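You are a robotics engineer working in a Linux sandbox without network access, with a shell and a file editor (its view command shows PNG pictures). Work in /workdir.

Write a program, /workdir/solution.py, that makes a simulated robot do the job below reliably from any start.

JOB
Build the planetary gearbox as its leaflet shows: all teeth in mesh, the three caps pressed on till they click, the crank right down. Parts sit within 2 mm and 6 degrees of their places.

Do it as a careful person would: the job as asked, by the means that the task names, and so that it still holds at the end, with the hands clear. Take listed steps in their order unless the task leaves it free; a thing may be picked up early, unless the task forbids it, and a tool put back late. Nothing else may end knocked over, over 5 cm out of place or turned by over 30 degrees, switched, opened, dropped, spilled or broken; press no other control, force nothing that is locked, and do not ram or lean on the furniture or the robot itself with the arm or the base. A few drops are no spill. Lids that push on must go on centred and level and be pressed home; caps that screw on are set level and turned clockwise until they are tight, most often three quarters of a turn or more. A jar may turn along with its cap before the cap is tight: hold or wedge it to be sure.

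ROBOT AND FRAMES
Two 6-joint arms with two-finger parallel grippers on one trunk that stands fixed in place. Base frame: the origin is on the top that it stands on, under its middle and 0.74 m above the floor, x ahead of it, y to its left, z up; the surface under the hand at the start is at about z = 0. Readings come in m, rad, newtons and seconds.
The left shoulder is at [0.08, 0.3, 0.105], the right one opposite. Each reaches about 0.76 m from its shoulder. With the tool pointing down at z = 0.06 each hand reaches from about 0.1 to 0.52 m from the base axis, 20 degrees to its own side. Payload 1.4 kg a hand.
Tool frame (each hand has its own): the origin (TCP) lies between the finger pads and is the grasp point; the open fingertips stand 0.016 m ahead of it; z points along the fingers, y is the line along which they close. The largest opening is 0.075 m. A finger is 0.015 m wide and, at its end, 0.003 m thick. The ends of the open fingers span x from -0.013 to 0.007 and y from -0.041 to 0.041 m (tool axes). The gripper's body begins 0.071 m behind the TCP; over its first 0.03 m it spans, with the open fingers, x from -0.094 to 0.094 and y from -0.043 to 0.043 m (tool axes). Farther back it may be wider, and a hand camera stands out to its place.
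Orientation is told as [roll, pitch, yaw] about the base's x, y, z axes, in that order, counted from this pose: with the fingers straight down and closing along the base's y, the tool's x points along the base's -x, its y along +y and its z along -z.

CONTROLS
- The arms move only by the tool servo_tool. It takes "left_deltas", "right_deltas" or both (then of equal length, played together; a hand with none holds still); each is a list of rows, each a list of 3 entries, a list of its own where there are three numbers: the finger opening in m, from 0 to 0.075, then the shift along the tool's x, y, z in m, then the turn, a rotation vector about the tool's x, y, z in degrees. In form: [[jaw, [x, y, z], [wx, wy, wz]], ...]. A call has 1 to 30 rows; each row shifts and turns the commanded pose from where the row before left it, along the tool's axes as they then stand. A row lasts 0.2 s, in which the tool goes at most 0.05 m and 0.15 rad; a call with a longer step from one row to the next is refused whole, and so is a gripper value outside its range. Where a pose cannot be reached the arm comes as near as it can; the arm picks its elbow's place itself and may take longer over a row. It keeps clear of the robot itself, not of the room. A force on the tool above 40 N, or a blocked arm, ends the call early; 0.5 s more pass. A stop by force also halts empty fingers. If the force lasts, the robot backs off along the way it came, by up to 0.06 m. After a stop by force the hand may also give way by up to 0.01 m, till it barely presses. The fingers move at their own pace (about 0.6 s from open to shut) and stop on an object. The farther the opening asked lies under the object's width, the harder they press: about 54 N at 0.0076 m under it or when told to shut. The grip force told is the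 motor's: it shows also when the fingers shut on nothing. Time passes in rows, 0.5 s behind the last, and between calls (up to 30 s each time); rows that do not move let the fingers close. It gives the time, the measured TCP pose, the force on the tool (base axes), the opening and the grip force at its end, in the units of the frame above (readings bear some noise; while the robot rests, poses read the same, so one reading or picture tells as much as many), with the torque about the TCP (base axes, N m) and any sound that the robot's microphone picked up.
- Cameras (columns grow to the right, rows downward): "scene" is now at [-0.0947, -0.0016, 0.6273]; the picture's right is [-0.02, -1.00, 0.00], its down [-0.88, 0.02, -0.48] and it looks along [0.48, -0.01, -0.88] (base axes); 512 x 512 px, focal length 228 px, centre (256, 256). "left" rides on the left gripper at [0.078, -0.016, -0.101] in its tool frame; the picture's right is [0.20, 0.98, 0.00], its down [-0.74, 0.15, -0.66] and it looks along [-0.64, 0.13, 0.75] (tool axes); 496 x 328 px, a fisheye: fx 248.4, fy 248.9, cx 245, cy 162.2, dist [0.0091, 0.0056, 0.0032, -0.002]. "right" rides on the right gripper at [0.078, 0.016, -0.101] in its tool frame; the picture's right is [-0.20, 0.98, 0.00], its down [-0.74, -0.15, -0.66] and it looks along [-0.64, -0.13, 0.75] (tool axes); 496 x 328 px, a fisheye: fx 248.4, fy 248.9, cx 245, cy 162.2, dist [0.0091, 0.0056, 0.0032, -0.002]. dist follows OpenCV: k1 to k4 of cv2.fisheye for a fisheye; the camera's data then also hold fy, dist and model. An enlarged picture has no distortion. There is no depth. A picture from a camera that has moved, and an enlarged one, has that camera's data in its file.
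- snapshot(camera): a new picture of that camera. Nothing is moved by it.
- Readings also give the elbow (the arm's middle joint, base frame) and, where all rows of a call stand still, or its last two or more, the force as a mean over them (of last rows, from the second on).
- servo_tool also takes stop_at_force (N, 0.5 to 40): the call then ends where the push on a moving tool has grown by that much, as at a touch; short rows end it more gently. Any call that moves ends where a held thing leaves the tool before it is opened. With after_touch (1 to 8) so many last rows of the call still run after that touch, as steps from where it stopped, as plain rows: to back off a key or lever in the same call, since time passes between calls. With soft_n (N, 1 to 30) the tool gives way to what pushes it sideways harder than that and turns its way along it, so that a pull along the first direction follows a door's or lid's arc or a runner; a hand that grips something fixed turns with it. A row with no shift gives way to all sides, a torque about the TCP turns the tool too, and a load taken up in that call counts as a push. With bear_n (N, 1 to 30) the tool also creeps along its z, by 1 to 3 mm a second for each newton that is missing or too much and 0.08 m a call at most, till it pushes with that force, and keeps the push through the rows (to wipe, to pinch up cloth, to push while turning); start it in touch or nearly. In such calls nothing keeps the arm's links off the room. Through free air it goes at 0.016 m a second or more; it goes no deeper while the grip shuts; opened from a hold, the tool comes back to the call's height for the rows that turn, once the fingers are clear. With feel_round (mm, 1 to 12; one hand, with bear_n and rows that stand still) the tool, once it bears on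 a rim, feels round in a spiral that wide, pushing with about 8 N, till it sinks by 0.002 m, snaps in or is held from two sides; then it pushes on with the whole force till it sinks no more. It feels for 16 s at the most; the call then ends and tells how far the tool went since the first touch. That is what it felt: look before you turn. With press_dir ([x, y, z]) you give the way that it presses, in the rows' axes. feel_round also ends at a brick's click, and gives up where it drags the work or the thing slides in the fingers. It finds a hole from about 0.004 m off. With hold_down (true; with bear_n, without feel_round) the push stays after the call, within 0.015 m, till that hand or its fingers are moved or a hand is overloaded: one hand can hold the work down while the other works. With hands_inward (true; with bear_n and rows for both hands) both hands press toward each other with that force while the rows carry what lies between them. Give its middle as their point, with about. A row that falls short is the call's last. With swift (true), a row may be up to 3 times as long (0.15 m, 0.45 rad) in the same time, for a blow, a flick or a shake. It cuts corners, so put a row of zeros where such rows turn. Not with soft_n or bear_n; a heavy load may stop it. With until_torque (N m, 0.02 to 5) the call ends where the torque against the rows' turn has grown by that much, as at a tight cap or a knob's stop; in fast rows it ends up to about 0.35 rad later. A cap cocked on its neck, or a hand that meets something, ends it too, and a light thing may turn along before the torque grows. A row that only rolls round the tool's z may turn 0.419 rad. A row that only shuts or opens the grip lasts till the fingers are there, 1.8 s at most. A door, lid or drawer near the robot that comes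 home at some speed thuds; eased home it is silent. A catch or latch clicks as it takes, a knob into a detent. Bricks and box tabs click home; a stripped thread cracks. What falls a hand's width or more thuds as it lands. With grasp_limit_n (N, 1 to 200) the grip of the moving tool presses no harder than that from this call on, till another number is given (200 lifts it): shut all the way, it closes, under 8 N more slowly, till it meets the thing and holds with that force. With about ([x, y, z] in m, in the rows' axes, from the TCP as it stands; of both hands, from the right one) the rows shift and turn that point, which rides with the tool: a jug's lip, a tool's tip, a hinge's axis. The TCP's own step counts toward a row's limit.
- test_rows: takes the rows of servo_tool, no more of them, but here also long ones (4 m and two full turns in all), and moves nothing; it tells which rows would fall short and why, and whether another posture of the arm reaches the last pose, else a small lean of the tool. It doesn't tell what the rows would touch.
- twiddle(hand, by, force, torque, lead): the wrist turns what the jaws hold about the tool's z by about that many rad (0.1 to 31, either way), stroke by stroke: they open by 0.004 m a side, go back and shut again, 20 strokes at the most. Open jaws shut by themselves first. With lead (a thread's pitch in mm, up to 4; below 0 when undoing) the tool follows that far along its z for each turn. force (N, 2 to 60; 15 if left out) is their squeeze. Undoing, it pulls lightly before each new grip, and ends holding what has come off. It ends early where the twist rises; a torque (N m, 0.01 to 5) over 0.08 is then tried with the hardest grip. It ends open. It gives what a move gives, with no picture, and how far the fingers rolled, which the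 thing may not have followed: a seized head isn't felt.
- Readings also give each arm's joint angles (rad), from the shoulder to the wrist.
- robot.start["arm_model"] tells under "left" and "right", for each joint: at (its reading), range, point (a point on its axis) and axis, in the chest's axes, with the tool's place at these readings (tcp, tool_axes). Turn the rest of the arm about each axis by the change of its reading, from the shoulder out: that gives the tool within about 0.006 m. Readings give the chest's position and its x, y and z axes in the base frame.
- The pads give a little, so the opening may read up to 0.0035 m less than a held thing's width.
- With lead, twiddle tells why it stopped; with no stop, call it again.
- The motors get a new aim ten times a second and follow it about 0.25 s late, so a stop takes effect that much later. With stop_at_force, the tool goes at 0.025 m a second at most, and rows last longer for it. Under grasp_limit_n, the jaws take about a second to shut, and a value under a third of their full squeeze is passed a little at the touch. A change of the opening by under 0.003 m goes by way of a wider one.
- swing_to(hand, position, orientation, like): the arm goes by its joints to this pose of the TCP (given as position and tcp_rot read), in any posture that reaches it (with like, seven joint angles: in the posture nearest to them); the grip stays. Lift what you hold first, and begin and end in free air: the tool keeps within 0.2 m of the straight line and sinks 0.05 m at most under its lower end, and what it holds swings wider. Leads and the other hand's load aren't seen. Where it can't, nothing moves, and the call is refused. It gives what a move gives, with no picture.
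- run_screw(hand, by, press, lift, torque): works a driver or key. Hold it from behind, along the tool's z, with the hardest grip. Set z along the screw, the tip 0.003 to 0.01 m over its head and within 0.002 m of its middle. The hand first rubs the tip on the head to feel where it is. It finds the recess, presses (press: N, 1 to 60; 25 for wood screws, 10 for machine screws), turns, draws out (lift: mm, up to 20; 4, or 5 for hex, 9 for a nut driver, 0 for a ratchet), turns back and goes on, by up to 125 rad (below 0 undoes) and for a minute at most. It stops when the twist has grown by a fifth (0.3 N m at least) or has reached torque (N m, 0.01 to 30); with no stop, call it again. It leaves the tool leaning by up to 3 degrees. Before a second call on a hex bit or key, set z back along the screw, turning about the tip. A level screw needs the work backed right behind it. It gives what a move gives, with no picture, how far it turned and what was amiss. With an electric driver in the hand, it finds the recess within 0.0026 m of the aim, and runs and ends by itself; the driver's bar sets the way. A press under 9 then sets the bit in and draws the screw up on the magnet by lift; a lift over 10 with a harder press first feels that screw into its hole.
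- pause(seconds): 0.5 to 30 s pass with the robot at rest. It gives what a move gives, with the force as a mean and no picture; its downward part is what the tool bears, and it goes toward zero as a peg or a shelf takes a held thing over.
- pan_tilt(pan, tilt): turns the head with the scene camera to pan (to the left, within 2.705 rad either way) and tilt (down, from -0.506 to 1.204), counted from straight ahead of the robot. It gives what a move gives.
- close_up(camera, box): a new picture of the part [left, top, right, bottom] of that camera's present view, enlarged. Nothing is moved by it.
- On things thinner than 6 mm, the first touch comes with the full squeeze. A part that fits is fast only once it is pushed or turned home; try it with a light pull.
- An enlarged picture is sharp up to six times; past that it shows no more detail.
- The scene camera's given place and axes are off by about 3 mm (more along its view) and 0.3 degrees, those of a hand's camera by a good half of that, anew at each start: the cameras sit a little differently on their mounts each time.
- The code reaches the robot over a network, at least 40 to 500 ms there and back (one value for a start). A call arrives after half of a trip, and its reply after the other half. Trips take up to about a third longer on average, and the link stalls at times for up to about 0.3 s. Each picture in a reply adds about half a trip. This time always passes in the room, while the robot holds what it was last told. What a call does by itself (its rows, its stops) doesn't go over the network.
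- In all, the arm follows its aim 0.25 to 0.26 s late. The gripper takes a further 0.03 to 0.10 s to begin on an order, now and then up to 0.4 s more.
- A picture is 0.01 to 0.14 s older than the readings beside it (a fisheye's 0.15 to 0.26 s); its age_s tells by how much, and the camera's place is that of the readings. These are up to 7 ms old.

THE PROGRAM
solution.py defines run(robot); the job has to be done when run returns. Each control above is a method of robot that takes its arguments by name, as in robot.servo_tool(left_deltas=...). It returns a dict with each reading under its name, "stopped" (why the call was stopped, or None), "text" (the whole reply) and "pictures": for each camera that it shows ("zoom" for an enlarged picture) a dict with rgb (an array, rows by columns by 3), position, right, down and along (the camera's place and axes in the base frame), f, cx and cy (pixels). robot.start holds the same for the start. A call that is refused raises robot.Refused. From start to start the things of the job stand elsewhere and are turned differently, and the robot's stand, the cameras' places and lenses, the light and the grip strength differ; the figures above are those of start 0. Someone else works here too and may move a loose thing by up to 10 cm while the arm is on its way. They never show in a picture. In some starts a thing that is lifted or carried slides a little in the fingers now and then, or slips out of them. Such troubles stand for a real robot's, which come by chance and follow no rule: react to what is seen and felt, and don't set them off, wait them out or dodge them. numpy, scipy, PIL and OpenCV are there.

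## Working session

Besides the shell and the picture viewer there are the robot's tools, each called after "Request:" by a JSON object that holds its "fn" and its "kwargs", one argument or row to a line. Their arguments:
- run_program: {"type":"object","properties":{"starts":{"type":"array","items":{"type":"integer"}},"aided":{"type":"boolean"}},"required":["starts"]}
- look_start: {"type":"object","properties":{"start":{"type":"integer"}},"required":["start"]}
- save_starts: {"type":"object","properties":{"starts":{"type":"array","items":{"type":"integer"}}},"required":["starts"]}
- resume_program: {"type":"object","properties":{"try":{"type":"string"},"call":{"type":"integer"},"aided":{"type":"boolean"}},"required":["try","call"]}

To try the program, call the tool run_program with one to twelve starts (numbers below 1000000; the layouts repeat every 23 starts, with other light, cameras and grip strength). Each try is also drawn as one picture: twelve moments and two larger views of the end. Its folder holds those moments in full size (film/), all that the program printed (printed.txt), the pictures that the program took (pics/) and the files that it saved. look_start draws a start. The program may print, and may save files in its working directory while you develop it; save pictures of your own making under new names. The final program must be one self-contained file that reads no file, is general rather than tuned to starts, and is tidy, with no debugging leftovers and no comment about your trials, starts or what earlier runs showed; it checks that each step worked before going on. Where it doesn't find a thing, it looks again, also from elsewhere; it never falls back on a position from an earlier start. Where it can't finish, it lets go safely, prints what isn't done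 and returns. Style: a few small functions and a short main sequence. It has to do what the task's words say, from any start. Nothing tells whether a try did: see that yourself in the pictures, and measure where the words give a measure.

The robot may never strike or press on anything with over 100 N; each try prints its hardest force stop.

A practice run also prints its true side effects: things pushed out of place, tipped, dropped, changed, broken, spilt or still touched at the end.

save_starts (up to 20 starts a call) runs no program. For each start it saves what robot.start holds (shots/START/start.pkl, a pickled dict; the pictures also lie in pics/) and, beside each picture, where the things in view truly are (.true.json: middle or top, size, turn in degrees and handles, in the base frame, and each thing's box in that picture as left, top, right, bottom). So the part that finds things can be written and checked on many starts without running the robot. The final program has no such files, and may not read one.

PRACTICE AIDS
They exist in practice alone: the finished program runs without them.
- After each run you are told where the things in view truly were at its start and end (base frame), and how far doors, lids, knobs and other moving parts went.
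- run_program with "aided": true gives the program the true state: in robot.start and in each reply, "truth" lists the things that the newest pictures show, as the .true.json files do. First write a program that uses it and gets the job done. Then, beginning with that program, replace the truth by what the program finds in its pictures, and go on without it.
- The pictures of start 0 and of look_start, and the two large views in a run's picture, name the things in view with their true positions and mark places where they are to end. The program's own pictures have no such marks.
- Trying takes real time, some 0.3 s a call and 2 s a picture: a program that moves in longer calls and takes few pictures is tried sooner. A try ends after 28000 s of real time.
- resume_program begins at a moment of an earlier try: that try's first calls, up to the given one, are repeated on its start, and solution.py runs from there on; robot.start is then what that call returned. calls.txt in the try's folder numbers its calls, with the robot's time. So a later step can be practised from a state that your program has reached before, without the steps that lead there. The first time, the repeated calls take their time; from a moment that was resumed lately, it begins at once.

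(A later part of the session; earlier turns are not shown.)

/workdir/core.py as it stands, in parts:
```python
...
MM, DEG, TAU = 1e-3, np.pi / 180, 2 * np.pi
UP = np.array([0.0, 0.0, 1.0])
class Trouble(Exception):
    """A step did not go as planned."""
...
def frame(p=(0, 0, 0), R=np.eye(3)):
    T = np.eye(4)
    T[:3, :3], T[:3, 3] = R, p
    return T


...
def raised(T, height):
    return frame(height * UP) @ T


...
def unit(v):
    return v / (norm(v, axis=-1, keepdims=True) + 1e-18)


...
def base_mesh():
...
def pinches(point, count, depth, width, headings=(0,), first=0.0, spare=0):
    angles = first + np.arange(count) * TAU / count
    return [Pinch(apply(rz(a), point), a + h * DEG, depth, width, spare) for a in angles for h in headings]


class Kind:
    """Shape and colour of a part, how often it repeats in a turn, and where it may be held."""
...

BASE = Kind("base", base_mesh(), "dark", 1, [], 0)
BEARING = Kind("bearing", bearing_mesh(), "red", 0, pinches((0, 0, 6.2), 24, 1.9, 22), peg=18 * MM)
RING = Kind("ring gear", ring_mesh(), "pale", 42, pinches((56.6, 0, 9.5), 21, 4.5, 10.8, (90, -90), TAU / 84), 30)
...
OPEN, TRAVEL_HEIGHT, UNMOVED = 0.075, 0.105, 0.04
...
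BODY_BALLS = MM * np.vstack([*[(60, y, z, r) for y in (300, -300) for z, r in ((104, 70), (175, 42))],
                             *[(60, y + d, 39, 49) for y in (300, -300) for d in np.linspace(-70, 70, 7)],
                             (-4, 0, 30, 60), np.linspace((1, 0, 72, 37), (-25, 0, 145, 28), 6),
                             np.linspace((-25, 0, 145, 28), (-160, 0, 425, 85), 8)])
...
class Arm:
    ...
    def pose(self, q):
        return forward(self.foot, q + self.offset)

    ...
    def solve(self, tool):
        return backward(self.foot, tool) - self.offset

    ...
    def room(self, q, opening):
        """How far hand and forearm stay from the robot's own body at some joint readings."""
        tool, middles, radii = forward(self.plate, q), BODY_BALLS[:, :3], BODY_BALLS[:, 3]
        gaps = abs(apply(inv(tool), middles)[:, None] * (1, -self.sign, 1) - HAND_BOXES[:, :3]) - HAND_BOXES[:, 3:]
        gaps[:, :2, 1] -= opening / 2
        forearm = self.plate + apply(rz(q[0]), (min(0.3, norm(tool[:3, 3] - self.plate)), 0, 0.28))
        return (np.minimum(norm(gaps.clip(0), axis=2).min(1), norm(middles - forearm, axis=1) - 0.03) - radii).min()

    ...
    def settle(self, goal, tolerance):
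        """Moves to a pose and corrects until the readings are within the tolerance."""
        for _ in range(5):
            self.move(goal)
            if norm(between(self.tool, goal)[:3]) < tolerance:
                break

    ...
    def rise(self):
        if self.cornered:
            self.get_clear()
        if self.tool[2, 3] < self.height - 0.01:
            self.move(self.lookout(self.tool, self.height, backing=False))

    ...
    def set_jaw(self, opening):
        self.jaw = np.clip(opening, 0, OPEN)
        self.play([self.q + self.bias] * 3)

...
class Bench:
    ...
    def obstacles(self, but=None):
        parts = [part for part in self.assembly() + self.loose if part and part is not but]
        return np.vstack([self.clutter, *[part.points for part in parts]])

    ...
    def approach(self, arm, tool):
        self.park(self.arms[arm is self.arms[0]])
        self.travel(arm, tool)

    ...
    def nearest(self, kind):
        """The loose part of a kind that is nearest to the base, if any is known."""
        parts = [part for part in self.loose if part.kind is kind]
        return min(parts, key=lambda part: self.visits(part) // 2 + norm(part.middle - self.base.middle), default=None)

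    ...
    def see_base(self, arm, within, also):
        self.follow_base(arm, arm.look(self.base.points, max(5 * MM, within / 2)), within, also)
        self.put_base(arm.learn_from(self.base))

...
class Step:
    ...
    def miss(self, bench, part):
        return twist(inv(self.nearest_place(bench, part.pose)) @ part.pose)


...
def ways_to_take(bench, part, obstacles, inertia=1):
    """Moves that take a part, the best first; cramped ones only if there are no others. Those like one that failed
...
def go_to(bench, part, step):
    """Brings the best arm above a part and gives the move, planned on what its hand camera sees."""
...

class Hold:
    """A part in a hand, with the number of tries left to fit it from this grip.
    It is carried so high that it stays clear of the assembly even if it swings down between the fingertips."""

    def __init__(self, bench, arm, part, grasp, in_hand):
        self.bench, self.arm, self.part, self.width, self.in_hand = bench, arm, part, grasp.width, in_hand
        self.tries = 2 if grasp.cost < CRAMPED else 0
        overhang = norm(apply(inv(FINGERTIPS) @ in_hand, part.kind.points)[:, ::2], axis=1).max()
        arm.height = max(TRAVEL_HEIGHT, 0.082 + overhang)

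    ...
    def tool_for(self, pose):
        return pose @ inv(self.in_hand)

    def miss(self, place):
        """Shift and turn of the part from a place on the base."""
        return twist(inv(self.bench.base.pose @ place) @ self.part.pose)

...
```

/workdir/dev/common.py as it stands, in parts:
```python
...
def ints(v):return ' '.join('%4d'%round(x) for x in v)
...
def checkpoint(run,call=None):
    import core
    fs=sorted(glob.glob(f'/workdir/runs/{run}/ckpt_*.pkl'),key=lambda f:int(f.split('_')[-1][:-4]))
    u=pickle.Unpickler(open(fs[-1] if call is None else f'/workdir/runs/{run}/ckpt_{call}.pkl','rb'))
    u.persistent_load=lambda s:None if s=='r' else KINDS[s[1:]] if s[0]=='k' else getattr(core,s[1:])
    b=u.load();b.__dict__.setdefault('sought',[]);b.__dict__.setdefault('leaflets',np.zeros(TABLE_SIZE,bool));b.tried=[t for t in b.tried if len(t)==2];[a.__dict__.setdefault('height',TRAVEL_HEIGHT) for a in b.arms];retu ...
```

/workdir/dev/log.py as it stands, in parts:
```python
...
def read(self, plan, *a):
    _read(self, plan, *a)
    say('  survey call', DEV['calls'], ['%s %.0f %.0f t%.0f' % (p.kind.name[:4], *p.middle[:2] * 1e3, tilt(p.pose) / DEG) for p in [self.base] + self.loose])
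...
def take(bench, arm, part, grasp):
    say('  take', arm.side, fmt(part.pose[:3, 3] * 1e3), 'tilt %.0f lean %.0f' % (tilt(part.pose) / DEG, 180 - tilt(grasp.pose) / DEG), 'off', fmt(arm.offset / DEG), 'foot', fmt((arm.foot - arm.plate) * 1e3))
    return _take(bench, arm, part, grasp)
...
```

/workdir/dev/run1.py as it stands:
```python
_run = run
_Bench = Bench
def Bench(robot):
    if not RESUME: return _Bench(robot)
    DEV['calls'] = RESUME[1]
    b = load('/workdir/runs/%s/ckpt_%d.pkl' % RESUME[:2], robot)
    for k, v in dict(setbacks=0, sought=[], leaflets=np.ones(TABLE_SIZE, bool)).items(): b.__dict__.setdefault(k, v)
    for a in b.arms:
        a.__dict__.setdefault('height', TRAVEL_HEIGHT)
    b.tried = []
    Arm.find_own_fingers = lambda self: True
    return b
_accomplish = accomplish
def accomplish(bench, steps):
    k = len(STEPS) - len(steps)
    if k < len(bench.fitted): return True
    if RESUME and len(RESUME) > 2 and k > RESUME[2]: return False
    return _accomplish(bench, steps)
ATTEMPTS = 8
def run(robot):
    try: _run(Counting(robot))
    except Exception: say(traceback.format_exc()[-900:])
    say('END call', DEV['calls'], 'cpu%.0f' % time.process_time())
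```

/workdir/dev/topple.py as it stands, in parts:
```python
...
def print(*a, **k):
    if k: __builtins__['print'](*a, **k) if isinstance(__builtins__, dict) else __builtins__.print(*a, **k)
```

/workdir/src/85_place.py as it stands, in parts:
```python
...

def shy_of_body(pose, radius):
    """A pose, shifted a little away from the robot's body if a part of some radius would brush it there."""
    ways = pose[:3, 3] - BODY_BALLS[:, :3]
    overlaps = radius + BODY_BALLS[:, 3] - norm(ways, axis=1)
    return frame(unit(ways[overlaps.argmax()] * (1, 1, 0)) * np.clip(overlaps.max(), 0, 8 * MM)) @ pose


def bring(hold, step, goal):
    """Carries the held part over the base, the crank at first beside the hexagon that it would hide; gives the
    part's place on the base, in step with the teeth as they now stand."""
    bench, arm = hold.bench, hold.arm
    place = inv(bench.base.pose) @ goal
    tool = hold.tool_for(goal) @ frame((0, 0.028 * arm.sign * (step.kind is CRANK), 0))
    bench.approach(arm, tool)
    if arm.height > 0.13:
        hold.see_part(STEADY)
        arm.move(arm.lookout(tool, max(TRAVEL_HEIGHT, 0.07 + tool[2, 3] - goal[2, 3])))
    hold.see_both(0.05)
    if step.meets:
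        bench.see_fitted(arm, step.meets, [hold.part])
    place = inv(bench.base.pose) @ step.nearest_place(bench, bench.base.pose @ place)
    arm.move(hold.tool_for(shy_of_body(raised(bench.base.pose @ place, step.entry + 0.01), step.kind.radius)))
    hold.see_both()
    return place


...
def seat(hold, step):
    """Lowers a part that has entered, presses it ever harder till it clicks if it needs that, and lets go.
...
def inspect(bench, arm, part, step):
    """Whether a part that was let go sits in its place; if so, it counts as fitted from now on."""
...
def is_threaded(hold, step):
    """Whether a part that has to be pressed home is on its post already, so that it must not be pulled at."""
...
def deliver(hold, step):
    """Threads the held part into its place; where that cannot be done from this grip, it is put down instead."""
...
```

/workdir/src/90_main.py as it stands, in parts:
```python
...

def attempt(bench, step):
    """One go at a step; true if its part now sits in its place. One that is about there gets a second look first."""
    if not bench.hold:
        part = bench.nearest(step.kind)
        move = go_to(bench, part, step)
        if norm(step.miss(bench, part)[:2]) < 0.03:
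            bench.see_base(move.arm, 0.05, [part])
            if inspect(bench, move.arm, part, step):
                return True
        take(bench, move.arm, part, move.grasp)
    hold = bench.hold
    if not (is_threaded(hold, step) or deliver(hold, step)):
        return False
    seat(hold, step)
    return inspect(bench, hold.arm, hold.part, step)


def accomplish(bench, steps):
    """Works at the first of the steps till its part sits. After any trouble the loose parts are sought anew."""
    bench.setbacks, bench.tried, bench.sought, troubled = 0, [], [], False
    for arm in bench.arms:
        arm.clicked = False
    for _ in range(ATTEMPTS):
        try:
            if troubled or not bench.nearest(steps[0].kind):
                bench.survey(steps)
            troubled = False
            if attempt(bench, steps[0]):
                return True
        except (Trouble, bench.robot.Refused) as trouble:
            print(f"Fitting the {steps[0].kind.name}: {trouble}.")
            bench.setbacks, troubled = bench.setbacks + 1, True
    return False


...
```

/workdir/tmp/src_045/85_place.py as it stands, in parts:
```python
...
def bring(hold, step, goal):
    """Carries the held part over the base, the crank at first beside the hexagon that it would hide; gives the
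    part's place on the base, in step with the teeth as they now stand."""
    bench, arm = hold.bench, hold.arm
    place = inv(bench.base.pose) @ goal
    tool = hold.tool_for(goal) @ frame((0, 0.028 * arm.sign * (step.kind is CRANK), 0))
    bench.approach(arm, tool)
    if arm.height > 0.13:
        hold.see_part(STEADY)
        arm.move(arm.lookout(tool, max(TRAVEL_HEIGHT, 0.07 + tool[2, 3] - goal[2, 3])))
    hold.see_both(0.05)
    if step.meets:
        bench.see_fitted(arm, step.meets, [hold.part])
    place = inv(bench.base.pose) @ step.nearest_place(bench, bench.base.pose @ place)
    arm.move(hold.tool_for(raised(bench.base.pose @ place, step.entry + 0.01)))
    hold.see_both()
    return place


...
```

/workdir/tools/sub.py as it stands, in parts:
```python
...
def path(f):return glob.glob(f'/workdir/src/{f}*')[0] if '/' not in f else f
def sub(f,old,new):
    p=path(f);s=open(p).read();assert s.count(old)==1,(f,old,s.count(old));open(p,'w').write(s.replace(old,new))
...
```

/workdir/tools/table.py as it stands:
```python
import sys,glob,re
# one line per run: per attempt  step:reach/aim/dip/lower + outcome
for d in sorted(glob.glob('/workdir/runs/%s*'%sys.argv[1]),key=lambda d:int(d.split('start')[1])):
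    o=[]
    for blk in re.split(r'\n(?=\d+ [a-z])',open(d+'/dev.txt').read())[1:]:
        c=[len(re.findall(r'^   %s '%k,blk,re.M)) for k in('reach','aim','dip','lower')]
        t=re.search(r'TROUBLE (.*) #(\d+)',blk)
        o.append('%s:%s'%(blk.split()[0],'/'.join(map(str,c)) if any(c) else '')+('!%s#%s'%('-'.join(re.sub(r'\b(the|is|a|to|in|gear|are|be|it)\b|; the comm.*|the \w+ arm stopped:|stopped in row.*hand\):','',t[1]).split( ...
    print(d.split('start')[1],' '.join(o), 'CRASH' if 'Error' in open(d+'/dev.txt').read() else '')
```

```bash
cd /workdir; ls -d runs/03[5-9]*/dev.txt runs/04[0-5]*/dev.txt | wc -l; grep "TROUBLE" runs/03[5-9]*/dev.txt runs/04[0-7]*/dev.txt | grep -v forced | grep -E "inspect|seat|lower" | cut -c1-170; grep -n -A14 "^8 cap" runs/047_start232/dev.txt | grep -E "cap call|survey|find|TROUBLE|take" | head -20 | cut -c1-200; grep -E "survey|find|TROUBLE" runs/047_start232/dev.txt | sed -n 1,14p | cut -c1-160;  grep -E "survey|find|TROUBLE" runs/047_start232/dev.txt | tail -22 | cut -c1-160
```

```text
37
runs/047_start230/dev.txt:TROUBLE the right arm stopped: stopped in row 4 (right hand): the held thing left the tool; the commanded pose is now the measured one #17 call 
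runs/047_start231/dev.txt:TROUBLE the bearing is not where it was #22 call 93 track<track<inspect<inspect
runs/047_start235/dev.txt:TROUBLE the bearing is not where it was #18 call 78 track<track<inspect<inspect
runs/047_start242/dev.txt:TROUBLE the planet gear is not where it was #122 call 434 track<track<inspect<inspect
192:8 cap call 761 t1100 cpu260
193-   find #205 cap ['300.4 -99.5 1.2 t1 s1.04']
194-  take right 300.4 -99.5 1.2 tilt 1 lean 0 off -0.4 0.2 -0.3 -0.8 2.2 0.0 foot -0.5 -4.4 -0.5
206-TROUBLE forced doubt #222 call 813 inspect
208:8 cap call 826 t1170 cpu274
209-   find #223 cap ['445.0 -194.7 -1.6 t0 s1.05']
210-  take right 445.0 -194.7 -1.6 tilt 0 lean 0 off -0.3 0.1 -0.1 -0.6 1.9 0.3 foot -1.1 -3.6 -1.1
281:8 cap call 1233 t1647 cpu322
332:8 cap call 1482 t1946 cpu370
333-   find #440 cap ['232.5 -258.1 50.7 t0 s1.02', '282.1 -258.7 50.3 t2 s0.77']
336-  take right 231.7 -257.9 50.4 tilt 0 lean 0 off -0.4 0.1 0.0 -0.6 2.1 0.6 foot -0.4 -3.2 -0.4
394:8 cap call 1756 t2243 cpu409
454:8 cap call 2058 t2594 cpu447
455:8 cap call 2072 t2629 cpu452
456-   find #646 cap ['379.2 -221.9 -0.2 t0 s1.04']
457-  take right 379.2 -221.9 -0.2 tilt 0 lean 0 off -0.3 -0.1 0.2 -0.5 2.0 0.1 foot 0.5 -3.2 -0.5
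517:8 cap call 2361 t2960 cpu489
518-   find #746 cap ['234.4 -256.3 50.6 t0 s1.04']
521-  take right 235.3 -255.9 50.2 tilt 0 lean 10 off -0.3 -0.3 0.3 -0.7 2.0 -0.3 foot 0.7 -2.9 -0.9
  survey call 16 ['base 263 -274 t0', 'bear 238 -438 t0', 'ring 385 -20 t0', 'plan 239 -28 t0', 'plan 128 -3 t0', 'plan 186 -133 t0', 'sun  285 -569 t0', 'carr 
   find #1 bearing ['221.4 -430.9 18.2 t3 s0.86']
TROUBLE forced doubt #14 call 58 inspect
  survey call 71 ['base 263 -274 t0', 'bear 260 -272 t0', 'ring 386 -20 t0', 'plan 241 -28 t0', 'plan 129 -3 t1', 'plan 188 -134 t0', 'sun  288 -573 t1', 'carr 
   find #15 bearing ['264.2 -273.8 8.5 t0 s0.86']
   find #19 ring gear ['382.4 -16.0 -3.1 t1 s0.90']
TROUBLE forced doubt #38 call 139 inspect
  survey call 152 ['base 263 -274 t0', 'ring 263 -273 t0', 'plan 241 -28 t0', 'plan 129 -3 t0', 'plan 188 -134 t1', 'sun  288 -574 t1', 'carr 352 -464 t2', 'cap
   find #39 ring gear []
   find #40 ring gear ['438.2 58.4 20.3 t39 s0.77', '436.0 62.0 21.9 t39 s0.76']
   find #41 ring gear []
   find #42 ring gear []
TROUBLE the ring gear is gone #42 call 164 spot<go_to
  survey call 176 ['base 263 -274 t0', 'ring 263 -273 t0', 'plan 241 -28 t0', 'plan 129 -3 t1', 'plan 188 -134 t0', 'sun  288 -573 t1', 'carr 352 -464 t2', 'cap
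  survey call 647 ['base 263 -274 t0', 'cap 372 -144 t0', 'cap 461 -201 t0', 'cap 404 -237 t94', 'cran 403 -304 t1']
   find #177 cap ['402.2 -230.3 7.1 t92 s0.72']
   find #178 cap ['444.2 -202.1 -0.5 t1 s0.90', '397.5 -243.2 4.7 t86 s0.66']
   find #179 cap ['392.6 -238.1 14.8 t88 s0.78']
   find #185 cap ['357.3 -141.4 0.3 t0 s1.05']
TROUBLE forced doubt #200 call 732 inspect
  survey call 748 ['base 263 -274 t0', 'cap 311 -105 t0', 'cap 461 -201 t0', 'cap 292 -256 t0', 'cran 403 -303 t1']
   find #201 cap ['291.0 -255.9 36.9 t0 s1.06']
   find #205 cap ['300.4 -99.5 1.2 t1 s1.04']
TROUBLE forced doubt #222 call 813 inspect
  survey call 826 ['base 263 -274 t0', 'cap 461 -201 t0', 'cran 404 -304 t1']
   find #223 cap ['445.0 -194.7 -1.6 t0 s1.05']
TROUBLE the cap does not go in #354 call 1221 thread<deliver
  survey call 1233 ['base 263 -274 t0', 'cran 404 -304 t1']
   find #440 cap ['232.5 -258.1 50.7 t0 s1.02', '282.1 -258.7 50.3 t2 s0.77']
TROUBLE the cap does not go in #539 call 1742 thread<deliver
  survey call 1756 ['base 263 -274 t0', 'cran 404 -304 t1']
TROUBLE the cap does not go in #644 call 2044 thread<deliver
  survey call 2058 ['base 263 -274 t0', 'cran 404 -304 t1']
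   find #646 cap ['379.2 -221.9 -0.2 t0 s1.04']
   find #746 cap ['234.4 -256.3 50.6 t0 s1.04']
TROUBLE the cap does not go in #864 call 2696 thread<deliver
```

```bash
cd /workdir && for s in 249 292 269; do echo == $s; grep -E "survey|find|TROUBLE|sits" runs/047_start$s/dev.txt | tail -17 | cut -c1-170; done; python tools/table.py 047 | cut -c1-200
```

```text
== 249
TROUBLE the crank is gone #274 call 992 spot<go_to
  survey call 1004 ['base 284 78 t0', 'cran 330 64 t2']
   find #275 crank ['360.5 -3.7 -2.6 t1 s0.59']
   find #276 crank ['342.4 38.4 -5.1 t0 s0.83']
   find #277 crank ['378.0 29.1 -2.6 t1 s0.56']
   find #278 crank []
   find #279 crank ['278.2 67.6 -0.7 t0 s0.62']
   find #280 crank []
   find #281 crank ['333.1 67.7 18.1 t74 s0.57']
TROUBLE no hand gets above the crank #281 call 1030 go_to
  survey call 1044 ['base 284 78 t0', 'cran 332 64 t1']
   find #282 crank ['360.7 -3.5 -3.3 t0 s0.59']
   find #283 crank ['338.4 31.6 -4.5 t0 s0.77']
TROUBLE no way to take the crank #283 call 1054 detour_move<best_move<go_to
  survey call 1068 ['base 284 77 t0', 'cran 301 60 t0']
   find #284 crank ['284.5 79.2 52.9 t4 s0.91']
   sits #287 [0.6 0.1 0.9 | -0.3 3.7 -0.1] F -0.4 2.0 0.1 g74.7 s 0.79 0.88
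== 292
TROUBLE forced doubt #343 call 1138 inspect
  survey call 1152 ['base 107 -139 t0', 'cap 94 -170 t0', 'cran 373 -244 t1']
   find #344 cap ['95.7 -171.9 37.4 t0 s0.99']
   sits #347 [-0.0 -0.2 0.4 | 0.1 0.0 6.5] F -0.9 -0.5 -0.4 g75.0 s 0.88 0.81
   find #348 crank ['355.7 -225.5 -4.4 t1 s0.95']
TROUBLE forced doubt #363 call 1213 inspect
  survey call 1228 ['base 107 -139 t0', 'cran 98 -122 t168']
   find #364 crank []
   find #365 crank []
TROUBLE the crank is gone #365 call 1234 spot<go_to
  survey call 1248 ['base 107 -139 t0', 'cran 98 -122 t168']
   find #366 crank []
   find #367 crank []
TROUBLE the crank is gone #367 call 1254 spot<go_to
  survey call 1271 ['base 107 -139 t0', 'cran 92 -119 t0']
   find #368 crank ['107.4 -139.7 53.6 t3 s0.76']
   sits #371 [0.5 -0.2 1.6 | -0.2 3.7 -1.9] F -0.2 1.3 -0.6 g75.0 s 0.67 0.76
== 269
  survey call 1383 ['base 109 -143 t0', 'cap 96 -174 t0', 'cran 370 -246 t0']
   find #412 cap ['98.4 -175.6 36.8 t0 s0.99']
   find #413 cap ['94.5 -177.3 35.3 t1 s1.03']
   find #414 cap ['98.1 -173.7 35.6 t1 s0.98']
   find #415 cap ['80.9 -133.6 24.0 t2 s0.95']
   find #416 cap ['90.5 -118.5 35.2 t1 s0.87']
TROUBLE the cap is gone #416 call 1401 spot<go_to
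  survey call 1415 ['base 109 -143 t0', 'cap 582 49 t139', 'cran 370 -246 t0']
TROUBLE no way to take the cap #416 call 1415 detour_move<best_move<go_to
  survey call 1430 ['base 109 -143 t0', 'cap 96 -174 t0', 'cran 370 -246 t0']
   find #417 cap ['98.0 -175.5 36.1 t0 s0.98']
   sits #420 [-0.0 -0.2 0.1 | 0.1 -0.0 3.4] F -0.4 0.0 0.6 g75.0 s 0.88 0.78
   find #421 crank ['353.7 -230.1 -4.6 t1 s0.93']
TROUBLE forced doubt #442 call 1514 inspect
  survey call 1529 ['base 109 -143 t0', 'cran 95 -123 t0']
   find #443 crank ['108.8 -143.3 53.5 t5 s0.85']
   sits #446 [-0.0 0.4 1.4 | -0.7 4.5 -0.5] F 0.8 -0.2 -0.1 g74.8 s 0.76 0.76
230 0:3/3/1/1!right-arm-stopped:-held-#17 0:!forced-doubt#20 0: 1:4/5/2/3!forced-doubt#54 1: 2:2/4/3/1!forced-doubt#78 2: 3:2/4/2/1!forced-doubt#100 3: 4:2/5/3/0!forced-doubt#124 4: 5:2/4/1/1!forced-d
231 0:3/3/2/0!forced-doubt#17 0:!bearing-not-where-was#22 0: 1:4/3/1/1!forced-doubt#46 1: 2:3/5/2/1!forced-doubt#71 2: 3:2/5/2/1!forced-doubt#97 3: 4:3/5/2/1!forced-doubt#122 4: 5:2/3/1/1!forced-doubt
232 0:2/3/1/0!forced-doubt#14 0: 1:5/3/1/1!forced-doubt#38 1:!ring-gone#42 1:!ring-gone#46 1: 2:2/5/2/1!forced-doubt#70 2: 3:!planet-not-where-was#76 3:2/6/2/1!forced-doubt#98 3: 4:2/6/2/1!forced-doub
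233 0:3/3/1/0!forced-doubt#15 0: 1:2/3/1/1!forced-doubt#36 1:!ring-gone#40 1:!ring-gone#44 1: 2:2/5/2/1!forced-doubt#68 2: 3:3/5/2/1!forced-doubt#93 3: 4:2/6/2/1!forced-doubt#119 4: 5:2/0/0/0 5:4/3/1/
234 0:3/5/1/0!forced-doubt#19 0: 1:5/3/1/1!forced-doubt#44 1: 2:2/5/2/1!forced-doubt#68 2: 3:2/5/2/1!forced-doubt#92 3: 4:2/6/2/1!forced-doubt#119 4: 5:2/0/0/0 5:5/0/0/0 5:3/4/1/1!forced-doubt#155 5: 
235 0:2/3/1/0!forced-doubt#14 0:!bearing-not-where-was#18 0: 1:4/3/1/1!forced-doubt#41 1: 2:3/5/2/1!forced-doubt#66 2: 3:2/6/2/1!forced-doubt#92 3: 4:2/6/2/1!forced-doubt#120 4: 5:2/3/1/1!forced-doubt
236 0:3/3/1/0!forced-doubt#15 0: 1:5/3/1/1!forced-doubt#40 1: 2:!planet-not-where-was#46 2:3/5/2/1!forced-doubt#67 2: 3:2/5/2/1!forced-doubt#91 3: 4:2/5/2/1!forced-doubt#115 4: 5:2/4/1/1!forced-doubt#
242 0:2/3/2/0!forced-doubt#16 0: 1:5/3/1/1!forced-doubt#40 1: 2:!planet-not-where-was#46 2:2/6/2/1!forced-doubt#68 2: 3:2/6/2/1!forced-doubt#94 3: 4:2/5/2/1!forced-doubt#118 4:!planet-not-where-was#12
246 0:2/20/6/0!forced-doubt#62 0: 1:3/7/2/1!forced-doubt#96 1: 2:3/4/3/0!forced-doubt#119 2: 3:3/5/2/1!forced-doubt#144 3: 4:2/6/2/1!forced-doubt#170 4: 5:4/7/1/1!forced-doubt#200 5: 6:2/5/2/3!forced-
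249 0:4/0/0/0!left-arm-stopped:-held-t#5 0:5/3/2/0!forced-doubt#24 0: 1:4/3/1/1!forced-doubt#50 1: 2:2/5/2/1!forced-doubt#74 2: 3:2/6/3/1!forced-doubt#102 3: 4:!planet-not-where-was#109 4:3/5/2/1!forc
269 0:2/14/3/0!forced-doubt#42 0: 1:3/21/6/3!forced-doubt#120 1:3/28/8/1 2:3/6/3/0!forced-doubt#238 2: 3:2/6/2/1!forced-doubt#264 3: 4:3/5/2/1!forced-doubt#289 4: 5:2/3/1/1!forced-doubt#309 5: 6:2/10/
292 0:2/7/2/0!forced-doubt#26 0: 1:5/14/4/3!forced-doubt#86 1:2/7/2/3 1:4/5/2/1 2:4/6/2/1!forced-doubt#178 2: 3:2/6/2/1!forced-doubt#204 3: 4:3/7/2/1!forced-doubt#233 4: 5:2/3/1/1!forced-doubt#253 5: 
```

```bash
cd /workdir && sed -n 2,42p runs/047_start246/dev.txt | cut -c1-110; echo; awk '/^1 ring/{p=1} /^2 planet/{p=0} p' runs/047_start292/dev.txt | grep -v reach | cut -c1-110
```

```text
0 bearing call 16 t14 cpu17
   find #1 bearing ['169.0 -380.0 18.4 t1 s0.87']
  take right 175.1 -384.4 0.1 tilt 0 lean 0 off -0.2 -0.2 0.5 -0.6 0.4 0.2 foot 4.7 -5.2 -16.0
   reach #2 [0.9 0.9 -8.7 | 0.1 -0.9 -0.2] F 0.6 -1.3 0.4 g34.2 s 0.78 0.00
   reach #3 [0.0 -0.3 -0.2 | 0.0 0.2 -0.1] F 0.4 -0.3 0.7 g34.2 s 0.76 0.00
   base #6 10.6 -4.6 -13.9 0.5 0.2 0.5 s0.80
   aim #8 [-0.9 -0.3 10.2 | 0.1 -0.0 0.3] F 0.1 0.4 0.7 g20.4 s 0.75 0.84
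   aim #10 [-1.2 -0.2 3.3 | 0.3 0.5 0.1] F 0.3 0.5 0.1 g20.4 s 0.74 0.78
   aim #12 [2.1 -1.8 2.6 | 0.2 -0.3 0.2] F 0.0 -0.4 0.4 g20.4 s 0.75 0.81
   aim #14 [3.1 -2.0 2.2 | 0.4 -0.7 -0.0] F -0.7 -0.5 0.3 g20.4 s 0.74 0.86
   aim #16 [0.2 -1.0 4.9 | -0.1 -0.2 0.1] F -0.4 1.0 -1.1 g20.4 s 0.75 0.84
   aim #18 [2.1 -1.0 4.6 | 0.0 -0.7 0.3] F 0.1 -0.2 -0.6 g20.4 s 0.74 0.86
   dip #20 [-1.3 -1.5 0.1 | 0.5 2.3 0.2] F -1.4 -0.4 3.9 g20.4 s 0.80 0.81
   bear #20 [0.0 0.0 0.0 | 0.0 0.0 0.0] F -0.4 0.6 5.6 g20.4 s 0.80 0.81
   dip #22 [-1.1 -2.1 0.2 | 0.5 2.1 -1.4] F -0.7 0.1 1.5 g20.4 s 0.80 0.78
   aim #24 [1.7 -2.8 4.3 | 0.2 0.1 -1.4] F 1.0 1.1 0.0 g20.4 s 0.74 0.82
   aim #26 [2.0 -1.7 4.1 | 0.9 -0.2 -1.6] F -0.7 0.8 0.1 g20.2 s 0.74 0.85
   aim #28 [2.8 -2.3 3.9 | 1.1 -0.5 -1.6] F -0.2 1.1 -1.6 g20.2 s 0.74 0.85
   aim #30 [-0.7 -1.3 4.0 | 0.2 -0.0 -0.6] F 0.2 1.3 0.3 g20.2 s 0.74 0.80
   aim #32 [1.1 -1.4 3.6 | 0.4 -0.4 -0.3] F -0.4 -0.4 -1.5 g20.2 s 0.74 0.85
   aim #34 [1.5 -1.3 3.0 | 0.8 -0.5 -0.2] F -0.4 0.1 0.8 g20.2 s 0.74 0.85
   aim #36 [1.4 -2.0 2.7 | 1.0 -0.5 -0.2] F -0.6 0.6 0.7 g20.2 s 0.74 0.85
   dip #40 [-0.4 -0.9 0.2 | 1.9 1.6 -0.2] F -1.8 -0.9 6.0 g20.2 s 0.77 0.79
   bear #40 [0.0 0.0 0.0 | 0.0 0.0 0.0] F -0.5 -0.6 5.2 g20.2 s 0.77 0.79
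   dip #42 [-0.5 -1.3 0.3 | 1.7 1.7 -1.9] F -1.3 -1.2 0.9 g20.2 s 0.76 0.79
   aim #44 [1.9 -1.9 3.6 | 1.4 -0.0 -2.0] F -0.7 0.2 -0.1 g20.2 s 0.75 0.86
   aim #46 [2.0 -1.5 3.5 | 1.8 0.1 -2.0] F -0.5 -0.4 0.5 g20.2 s 0.74 0.84
   aim #48 [-0.4 -1.4 4.3 | -0.0 0.2 -0.4] F 0.5 0.4 1.0 g20.2 s 0.75 0.80
   aim #50 [2.2 -1.3 3.3 | 0.2 -0.3 -0.2] F -0.5 1.0 -0.6 g20.2 s 0.75 0.85
   aim #52 [3.6 -1.7 2.6 | 0.4 -0.7 -0.4] F -0.5 1.3 0.5 g20.2 s 0.74 0.86
   aim #54 [-0.2 -1.3 3.9 | -0.2 -0.2 -0.1] F 0.6 1.5 0.5 g20.2 s 0.74 0.84
   aim #56 [0.4 -0.9 3.0 | 0.1 -0.2 0.3] F 0.4 -0.2 -1.0 g20.2 s 0.75 0.85
   dip #60 [-0.4 -0.5 -0.4 | 0.7 2.1 0.4] F -1.6 -1.1 4.9 g20.2 s 0.77 0.82
   bear #60 [0.0 0.0 0.0 | 0.0 0.0 0.0] F -0.7 0.6 4.0 g20.2 s 0.77 0.82
   dip #62 [-0.1 0.1 -3.2 | 0.9 2.0 -0.9] F -1.0 0.6 1.7 g20.2 s 0.83 0.81
TROUBLE forced doubt #62 call 186 inspect
  survey call 200 ['base 102 -139 t0', 'bear 103 -139 t0', 'ring 386 96 t0', 'plan 176 1 t0', 'plan 254 35 t0'
0 bearing call 200 t248 cpu44
   find #63 bearing ['100.5 -141.4 6.5 t0 s0.98']
   base #64 -1.7 -2.4 -1.4 -0.2 0.3 0.9 s0.80
   sits #66 [-0.0 -0.1 -0.7 | 0.1 0.2 5.3] F -0.2 0.3 -0.5 g74.8 s 0.84 0.81

1 ring gear call 123 t195 cpu37
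   find #31 ring gear ['381.8 91.5 1.3 t1 s0.83']
  take left 381.8 91.5 1.3 tilt 1 lean 0 off 0.0 0.0 0.0 0.0 0.0 0.0 foot 0.0 0.0 0.0
   base #40 -5.8 -1.3 8.2 -1.2 0.9 -3.1 s0.70
   aim #42 [-4.1 6.5 5.0 | 0.7 1.0 -0.0] F 1.5 -3.0 0.3 g10.9 s 0.73 0.61
   aim #44 [0.5 2.9 3.2 | 0.2 0.1 0.3] F 0.5 1.1 -1.1 g10.9 s 0.72 0.63
   aim #46 [-1.4 1.9 3.1 | -0.0 0.6 0.1] F 0.0 1.5 -1.3 g10.9 s 0.72 0.64
   aim #48 [-1.5 1.9 1.4 | -0.1 0.4 -0.2] F 0.5 0.4 0.0 g10.9 s 0.73 0.64
   aim #50 [-0.7 2.2 1.5 | -0.1 0.2 -0.3] F 0.9 0.2 0.3 g10.9 s 0.72 0.64
   aim #52 [-1.1 2.0 0.9 | -0.1 0.3 -0.4] F 0.6 2.6 -0.6 g10.9 s 0.73 0.65
   aim #54 [-1.7 1.7 1.7 | -0.2 0.4 -0.4] F -0.7 2.4 -0.5 g10.9 s 0.72 0.63
   dip #58 [-0.4 2.7 0.0 | 0.3 0.3 -0.6] F -0.2 0.9 1.2 g10.9 s 0.73 0.59
   bear #58 [0.0 0.0 0.0 | 0.0 0.0 0.0] F -0.8 1.6 3.4 g10.9 s 0.73 0.59
   dip #60 [-4.9 6.1 -0.6 | 1.2 1.0 -2.0] F -0.7 1.5 -1.5 g10.9 s 0.73 0.60
   aim #62 [-4.7 6.0 -0.2 | 1.3 0.9 -2.0] F 0.4 -1.0 -0.8 g10.9 s 0.73 0.61
   aim #64 [-1.9 1.8 2.4 | 0.5 0.6 -0.5] F -0.4 -1.2 -0.8 g10.9 s 0.72 0.64
   aim #66 [-1.2 2.0 1.5 | 0.5 0.3 -0.6] F -0.1 -0.6 0.2 g10.9 s 0.74 0.62
   aim #68 [-1.1 2.1 1.5 | 0.7 0.2 -0.7] F -0.1 1.0 0.3 g10.9 s 0.73 0.61
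   aim #70 [-1.4 2.0 1.9 | 0.6 0.2 -0.7] F 0.3 -0.4 -0.5 g10.9 s 0.74 0.62
   aim #72 [-1.0 2.2 2.4 | 1.0 0.3 -0.3] F -0.1 -0.3 0.3 g10.9 s 0.73 0.65
   aim #74 [-1.4 2.0 3.0 | 0.8 0.2 -0.5] F 0.5 -0.2 -0.1 g10.9 s 0.73 0.64
   dip #78 [-1.9 2.5 -0.9 | 1.2 0.7 -0.8] F -0.5 0.3 -0.6 g10.9 s 0.73 0.62
   bear #78 [0.0 0.0 0.0 | 0.0 0.0 0.0] F 0.1 1.4 4.3 g10.9 s 0.73 0.62
   dip #80 [-5.8 5.4 -1.6 | 1.7 1.2 -2.3] F 0.9 -2.1 -0.2 g10.9 s 0.73 0.61
   lower #82 [-4.9 3.0 5.4 | 0.8 0.6 -0.8] F 0.5 -3.0 2.8 g10.9 s 0.73 0.61
   bear #82 [0.0 0.0 0.0 | 0.0 0.0 0.0] F -1.2 2.1 3.1 g10.9 s 0.73 0.61
   lower #84 [-5.7 5.0 5.5 | 0.8 1.0 -0.5] F 0.7 0.4 3.8 g10.9 s 0.72 0.58
   bear #84 [0.0 0.0 0.0 | 0.0 0.0 0.0] F 0.1 -0.6 7.6 g10.9 s 0.72 0.58
   lower #86 [-6.3 5.0 5.4 | 0.9 1.1 -0.6] F 1.8 -1.8 5.2 g10.9 s 0.72 0.58
TROUBLE forced doubt #86 call 298 inspect
  survey call 312 ['base 107 -140 t0', 'ring 106 -132 t0', 'plan 272 -54 t0', 'plan 180 1 t1', 'plan 257 35 t0
1 ring gear call 312 t472 cpu85
   find #87 ring gear ['106.7 -129.7 17.4 t8 s0.74']
   base #88 0.6 1.8 0.1 0.4 -0.1 -2.6 s0.67
   sits #90 [-0.1 8.4 0.9 | 7.9 1.9 -0.0] F -0.7 1.4 -0.9 g75.0 s 0.75 0.68
  take left 106.5 -130.8 17.1 tilt 8 lean 10 off -0.3 0.7 -0.2 0.7 1.3 0.5 foot 4.7 -3.0 -2.5
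   base #96 3.8 -1.3 0.1 -0.0 -0.2 0.7 s0.65
   aim #98 [4.8 9.3 11.1 | -0.1 0.1 -0.2] F -0.3 0.4 1.1 g10.3 s 0.76 0.69
   aim #100 [1.8 2.3 2.4 | 0.4 0.2 -0.0] F 0.0 2.6 -0.5 g10.3 s 0.74 0.62
   aim #102 [0.6 1.7 2.5 | 0.1 0.5 -0.3] F 0.3 0.7 -0.2 g10.1 s 0.74 0.64
   aim #104 [0.5 1.8 1.6 | 0.1 0.5 -0.6] F 0.8 1.3 -0.3 g10.1 s 0.73 0.64
   aim #106 [0.1 2.0 0.2 | 0.2 0.7 -0.8] F -0.7 -0.8 -0.4 g10.1 s 0.74 0.66
   aim #108 [0.4 1.9 2.7 | 0.4 0.1 -0.1] F -0.4 0.5 -2.2 g10.1 s 0.74 0.64
   aim #110 [0.7 1.8 1.5 | 0.3 -0.0 -0.2] F 0.5 1.5 -1.1 g10.1 s 0.75 0.62
   dip #114 [0.8 1.9 -0.5 | 0.5 -0.0 -0.4] F -0.3 1.2 1.7 g10.1 s 0.74 0.65
   bear #114 [0.0 0.0 0.0 | 0.0 0.0 0.0] F 0.7 -3.5 5.7 g10.1 s 0.74 0.65
   dip #116 [-0.5 7.0 -1.7 | 1.8 0.3 -2.0] F 0.4 -0.3 0.1 g10.1 s 0.73 0.66
   lower #118 [0.0 5.5 5.5 | 0.2 -0.2 -0.6] F 0.6 -2.1 3.8 g10.1 s 0.72 0.65
   bear #118 [0.0 0.0 0.0 | 0.0 0.0 0.0] F 0.6 -0.6 4.6 g10.1 s 0.72 0.65
   lower #120 [0.1 6.3 5.1 | 0.9 0.1 -0.4] F 0.1 3.0 1.3 g10.1 s 0.73 0.64
   bear #120 [0.0 0.0 0.0 | 0.0 0.0 0.0] F 0.0 -0.9 7.1 g10.1 s 0.73 0.64
   lower #122 [-0.4 5.9 4.0 | 2.2 0.8 -0.5] F 0.5 0.0 4.7 g10.1 s 0.75 0.67
   sits #124 [-0.4 6.3 2.0 | 3.5 -0.8 -0.2] F -0.2 -0.1 -0.1 g75.0 s 0.75 0.64
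1 ring gear call 420 t650 cpu108
   find #125 ring gear ['106.6 -131.9 19.2 t4 s0.88']
   base #126 -1.0 1.3 0.5 0.5 0.1 1.7 s0.64
   sits #128 [0.8 6.7 2.1 | 3.2 -1.3 -0.1] F 0.1 -0.1 -0.4 g75.0 s 0.76 0.74
  take right 107.1 -132.9 18.4 tilt 3 lean 0 off 0.5 0.6 -0.3 0.2 0.3 0.2 foot 0.9 -1.4 -3.7
   base #136 0.8 0.3 -0.5 0.0 0.3 0.2 s0.57
   aim #138 [6.9 6.1 9.0 | 0.2 0.1 -0.0] F -0.1 -0.2 1.2 g10.5 s 0.77 0.73
   aim #140 [1.9 1.4 3.6 | 0.4 -0.2 -0.1] F 0.9 1.4 -0.1 g10.5 s 0.75 0.73
   aim #142 [0.2 2.8 2.6 | 0.7 0.3 -0.4] F -0.1 -0.2 -0.3 g10.5 s 0.73 0.71
   aim #144 [0.1 2.8 2.9 | 0.6 0.6 -0.4] F 0.5 0.1 -0.8 g10.5 s 0.74 0.71
   aim #146 [0.3 2.5 3.0 | 0.5 0.5 -0.3] F 0.6 0.4 -0.6 g10.5 s 0.72 0.72
   dip #148 [0.1 1.5 -0.6 | -1.6 -0.2 -0.3] F 0.3 -0.2 1.4 g10.5 s 0.75 0.71
   bear #148 [0.0 0.0 0.0 | 0.0 0.0 0.0] F 1.2 -0.6 2.8 g10.5 s 0.75 0.71
   dip #150 [0.3 1.2 -1.4 | -1.4 -1.2 -1.7] F 1.0 -0.7 -0.2 g10.5 s 0.74 0.72
   lower #152 [0.0 0.4 -0.3 | -0.3 -0.2 0.3] F 0.1 0.8 0.6 g10.5 s 0.75 0.74
   sits #154 [-0.1 0.3 -0.4 | -0.1 0.1 0.4] F -0.7 0.5 -0.2 g74.8 s 0.78 0.70
```

```bash
cd /workdir && export OMP_NUM_THREADS=1 OPENBLAS_NUM_THREADS=1 && python - <<'E'
import sys,re;sys.path.insert(0,'tools')
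from sub import *
s=open('src/85_place.py').read()
s=s[:s.index('def shy_of_body')]+s[s.index('def bring('):]
open('src/85_place.py','w').write(s)
sub('85','''    arm.move(hold.tool_for(shy_of_body(raised(bench.base.pose @ place, step.entry + 0.01), step.kind.radius)))
''','''    arm.move(hold.tool_for(raised(bench.base.pose @ place, step.entry + 0.01)))
''')
sub('25','BASE = Kind("base", base_mesh(), "dark", 1, [], 0)','BASE = Kind("base", base_mesh(), "dark", 1, pinches((0, 33.75, 39), 3, 6, 7, range(0, 360, 30)), 0)')
sub('80','''class Hold:
''','''def way_from_body(base):
    """The shift that the base needs if it stands so near the robot's body that the ring would not get past that."""
    ways = base.middle + 0.03 * UP - BODY_BALLS[:, :3]
    gaps = norm(ways, axis=1) - BODY_BALLS[:, 3] - RING.radius
    return 0.03 * unit(ways[gaps.argmin()] * (1, 1, 0)) * (gaps.min() < 0)


def make_room(bench):
    """Draws the base away from the robot's body by one of its posts."""
    base, moves = bench.base, ways_to_take(bench, bench.base, bench.obstacles(bench.base))
    if not moves:
        raise Trouble("no way to take hold of the base")
    arm, grasp = moves[0].arm, moves[0].grasp
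    arm.jaw, arm.height = OPEN / 2, TRAVEL_HEIGHT
    bench.approach(arm, base.pose @ grasp.pose)
    for within, height in ((0.05, 0.022), (6 * MM, 0)):
        bench.see_base(arm, within, [])
        arm.settle(raised(base.pose @ grasp.pose, height), 2 * MM)
    arm.set_jaw(grasp.width - 3 * MM)
    try:
        arm.move(frame(way_from_body(base)) @ arm.tool, 2 * MM, free=False)
    finally:
        arm.set_jaw(OPEN / 2)
    bench.loose = []


class Hold:
''')
s=open('src/90_main.py').read()
a=s.index('def attempt');b=s.index('def accomplish')
s=s[:a]+'''def attempt(bench, step):
    """One go at a step; true if its part now sits in its place. One that is about there gets a second look first."""
    if not bench.hold:
        part = bench.nearest(step.kind)
        move = go_to(bench, part, step)
        if norm(step.miss(bench, part)[:2]) < 0.03:
            bench.see_base(move.arm, 0.05, [part])
            if inspect(bench, move.arm, part, step):
                return True
        take(bench, move.arm, part, move.grasp)
    hold = bench.hold
    if not (is_threaded(hold, step) or deliver(hold, step)):
        return False
    with suppress(Trouble):
        seat(hold, step)
        if inspect(bench, hold.arm, hold.part, step):
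            return True
    hold.arm.rise()
    return inspect(bench, hold.arm, hold.part, step)


'''+s[b:]
open('src/90_main.py','w').write(s)
sub('90','''            troubled = False
            if attempt(bench, steps[0]):
''','''            troubled = False
            if not bench.fitted and not bench.hold and bench.setbacks < 3 and way_from_body(bench.base).any():
                make_room(bench)
            elif attempt(bench, steps[0]):
''')
E
tools/build.sh dev/log.py dev/resume.py dev/run1.py && cd dev && cat > t63.py <<'E'
from common import *
for run in ('045_start39','047_start246','047_start269','047_start242'):
    b=checkpoint(run,16)
    print(BASE.middle*1e3,BASE.radius,way_from_body(b.base)*1e3)
    t=time.time();ms=ways_to_take(b,b.base,b.obstacles(b.base));print(time.time()-t,len(ms))
    for m in ms[:3]:
        T=b.base.pose@m.grasp.pose
        print('  ',round(m.cost,2),m.arm.side,ints(T[:3,3]*1e3),ints(m.arm.solve(T)/DEG),m.arm.room(m.arm.solve(T),.04),m.arm.room(m.arm.solve(frame(way_from_body(b.base))@T),.04))
E
python t63.py
```

```text
[0.53 0.18 7.36] 0.09643881499938481 [13.87 26.6  -0.  ]
0.310593843460083 253
   0.7 right   86 -112   49   79   -6  128   58    0  -11 0.04805191307188651 0.04847849072468273
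   0.7 right  141 -134   49   59   -7  129   58    0  -21 0.05948264312845791 0.07997104997113523
   0.71 right  140 -133   49   71   -8  130   58    0   27 0.038398544266296644 0.06603770101163595
[0.53 0.18 7.36] 0.09643881499938481 [12.66 27.2  -0.  ]
0.2935483455657959 221
   0.7 right   82 -111   49   81   -6  128   58    0  -13 0.04443819446233644 0.04318966423684116
   0.7 right  136 -134   49   60   -8  130   58    0  -22 0.0599794625421142 0.08018202237783618
   0.7 right  135 -133   49   72   -8  130   58    0   26 0.03477337991257924 0.06229155245707885Traceback (most recent call last):
  File "/workdir/dev/t63.py", line 3, in <module>
    b=checkpoint(run,16)
  File "/workdir/dev/common.py", line 72, in checkpoint
    u=pickle.Unpickler(open(fs[-1] if call is None else f'/workdir/runs/{run}/ckpt_{call}.pkl','rb'))
                       ~~~~^^^^^^^^^^^^^^^^^^^^^^^^^^^^^^^^^^^^^^^^^^^^^^^^^^^^^^^^^^^^^^^^^^^^^^^^^
FileNotFoundError: [Errno 2] No such file or directory: '/workdir/runs/047_start269/ckpt_16.pkl'
```

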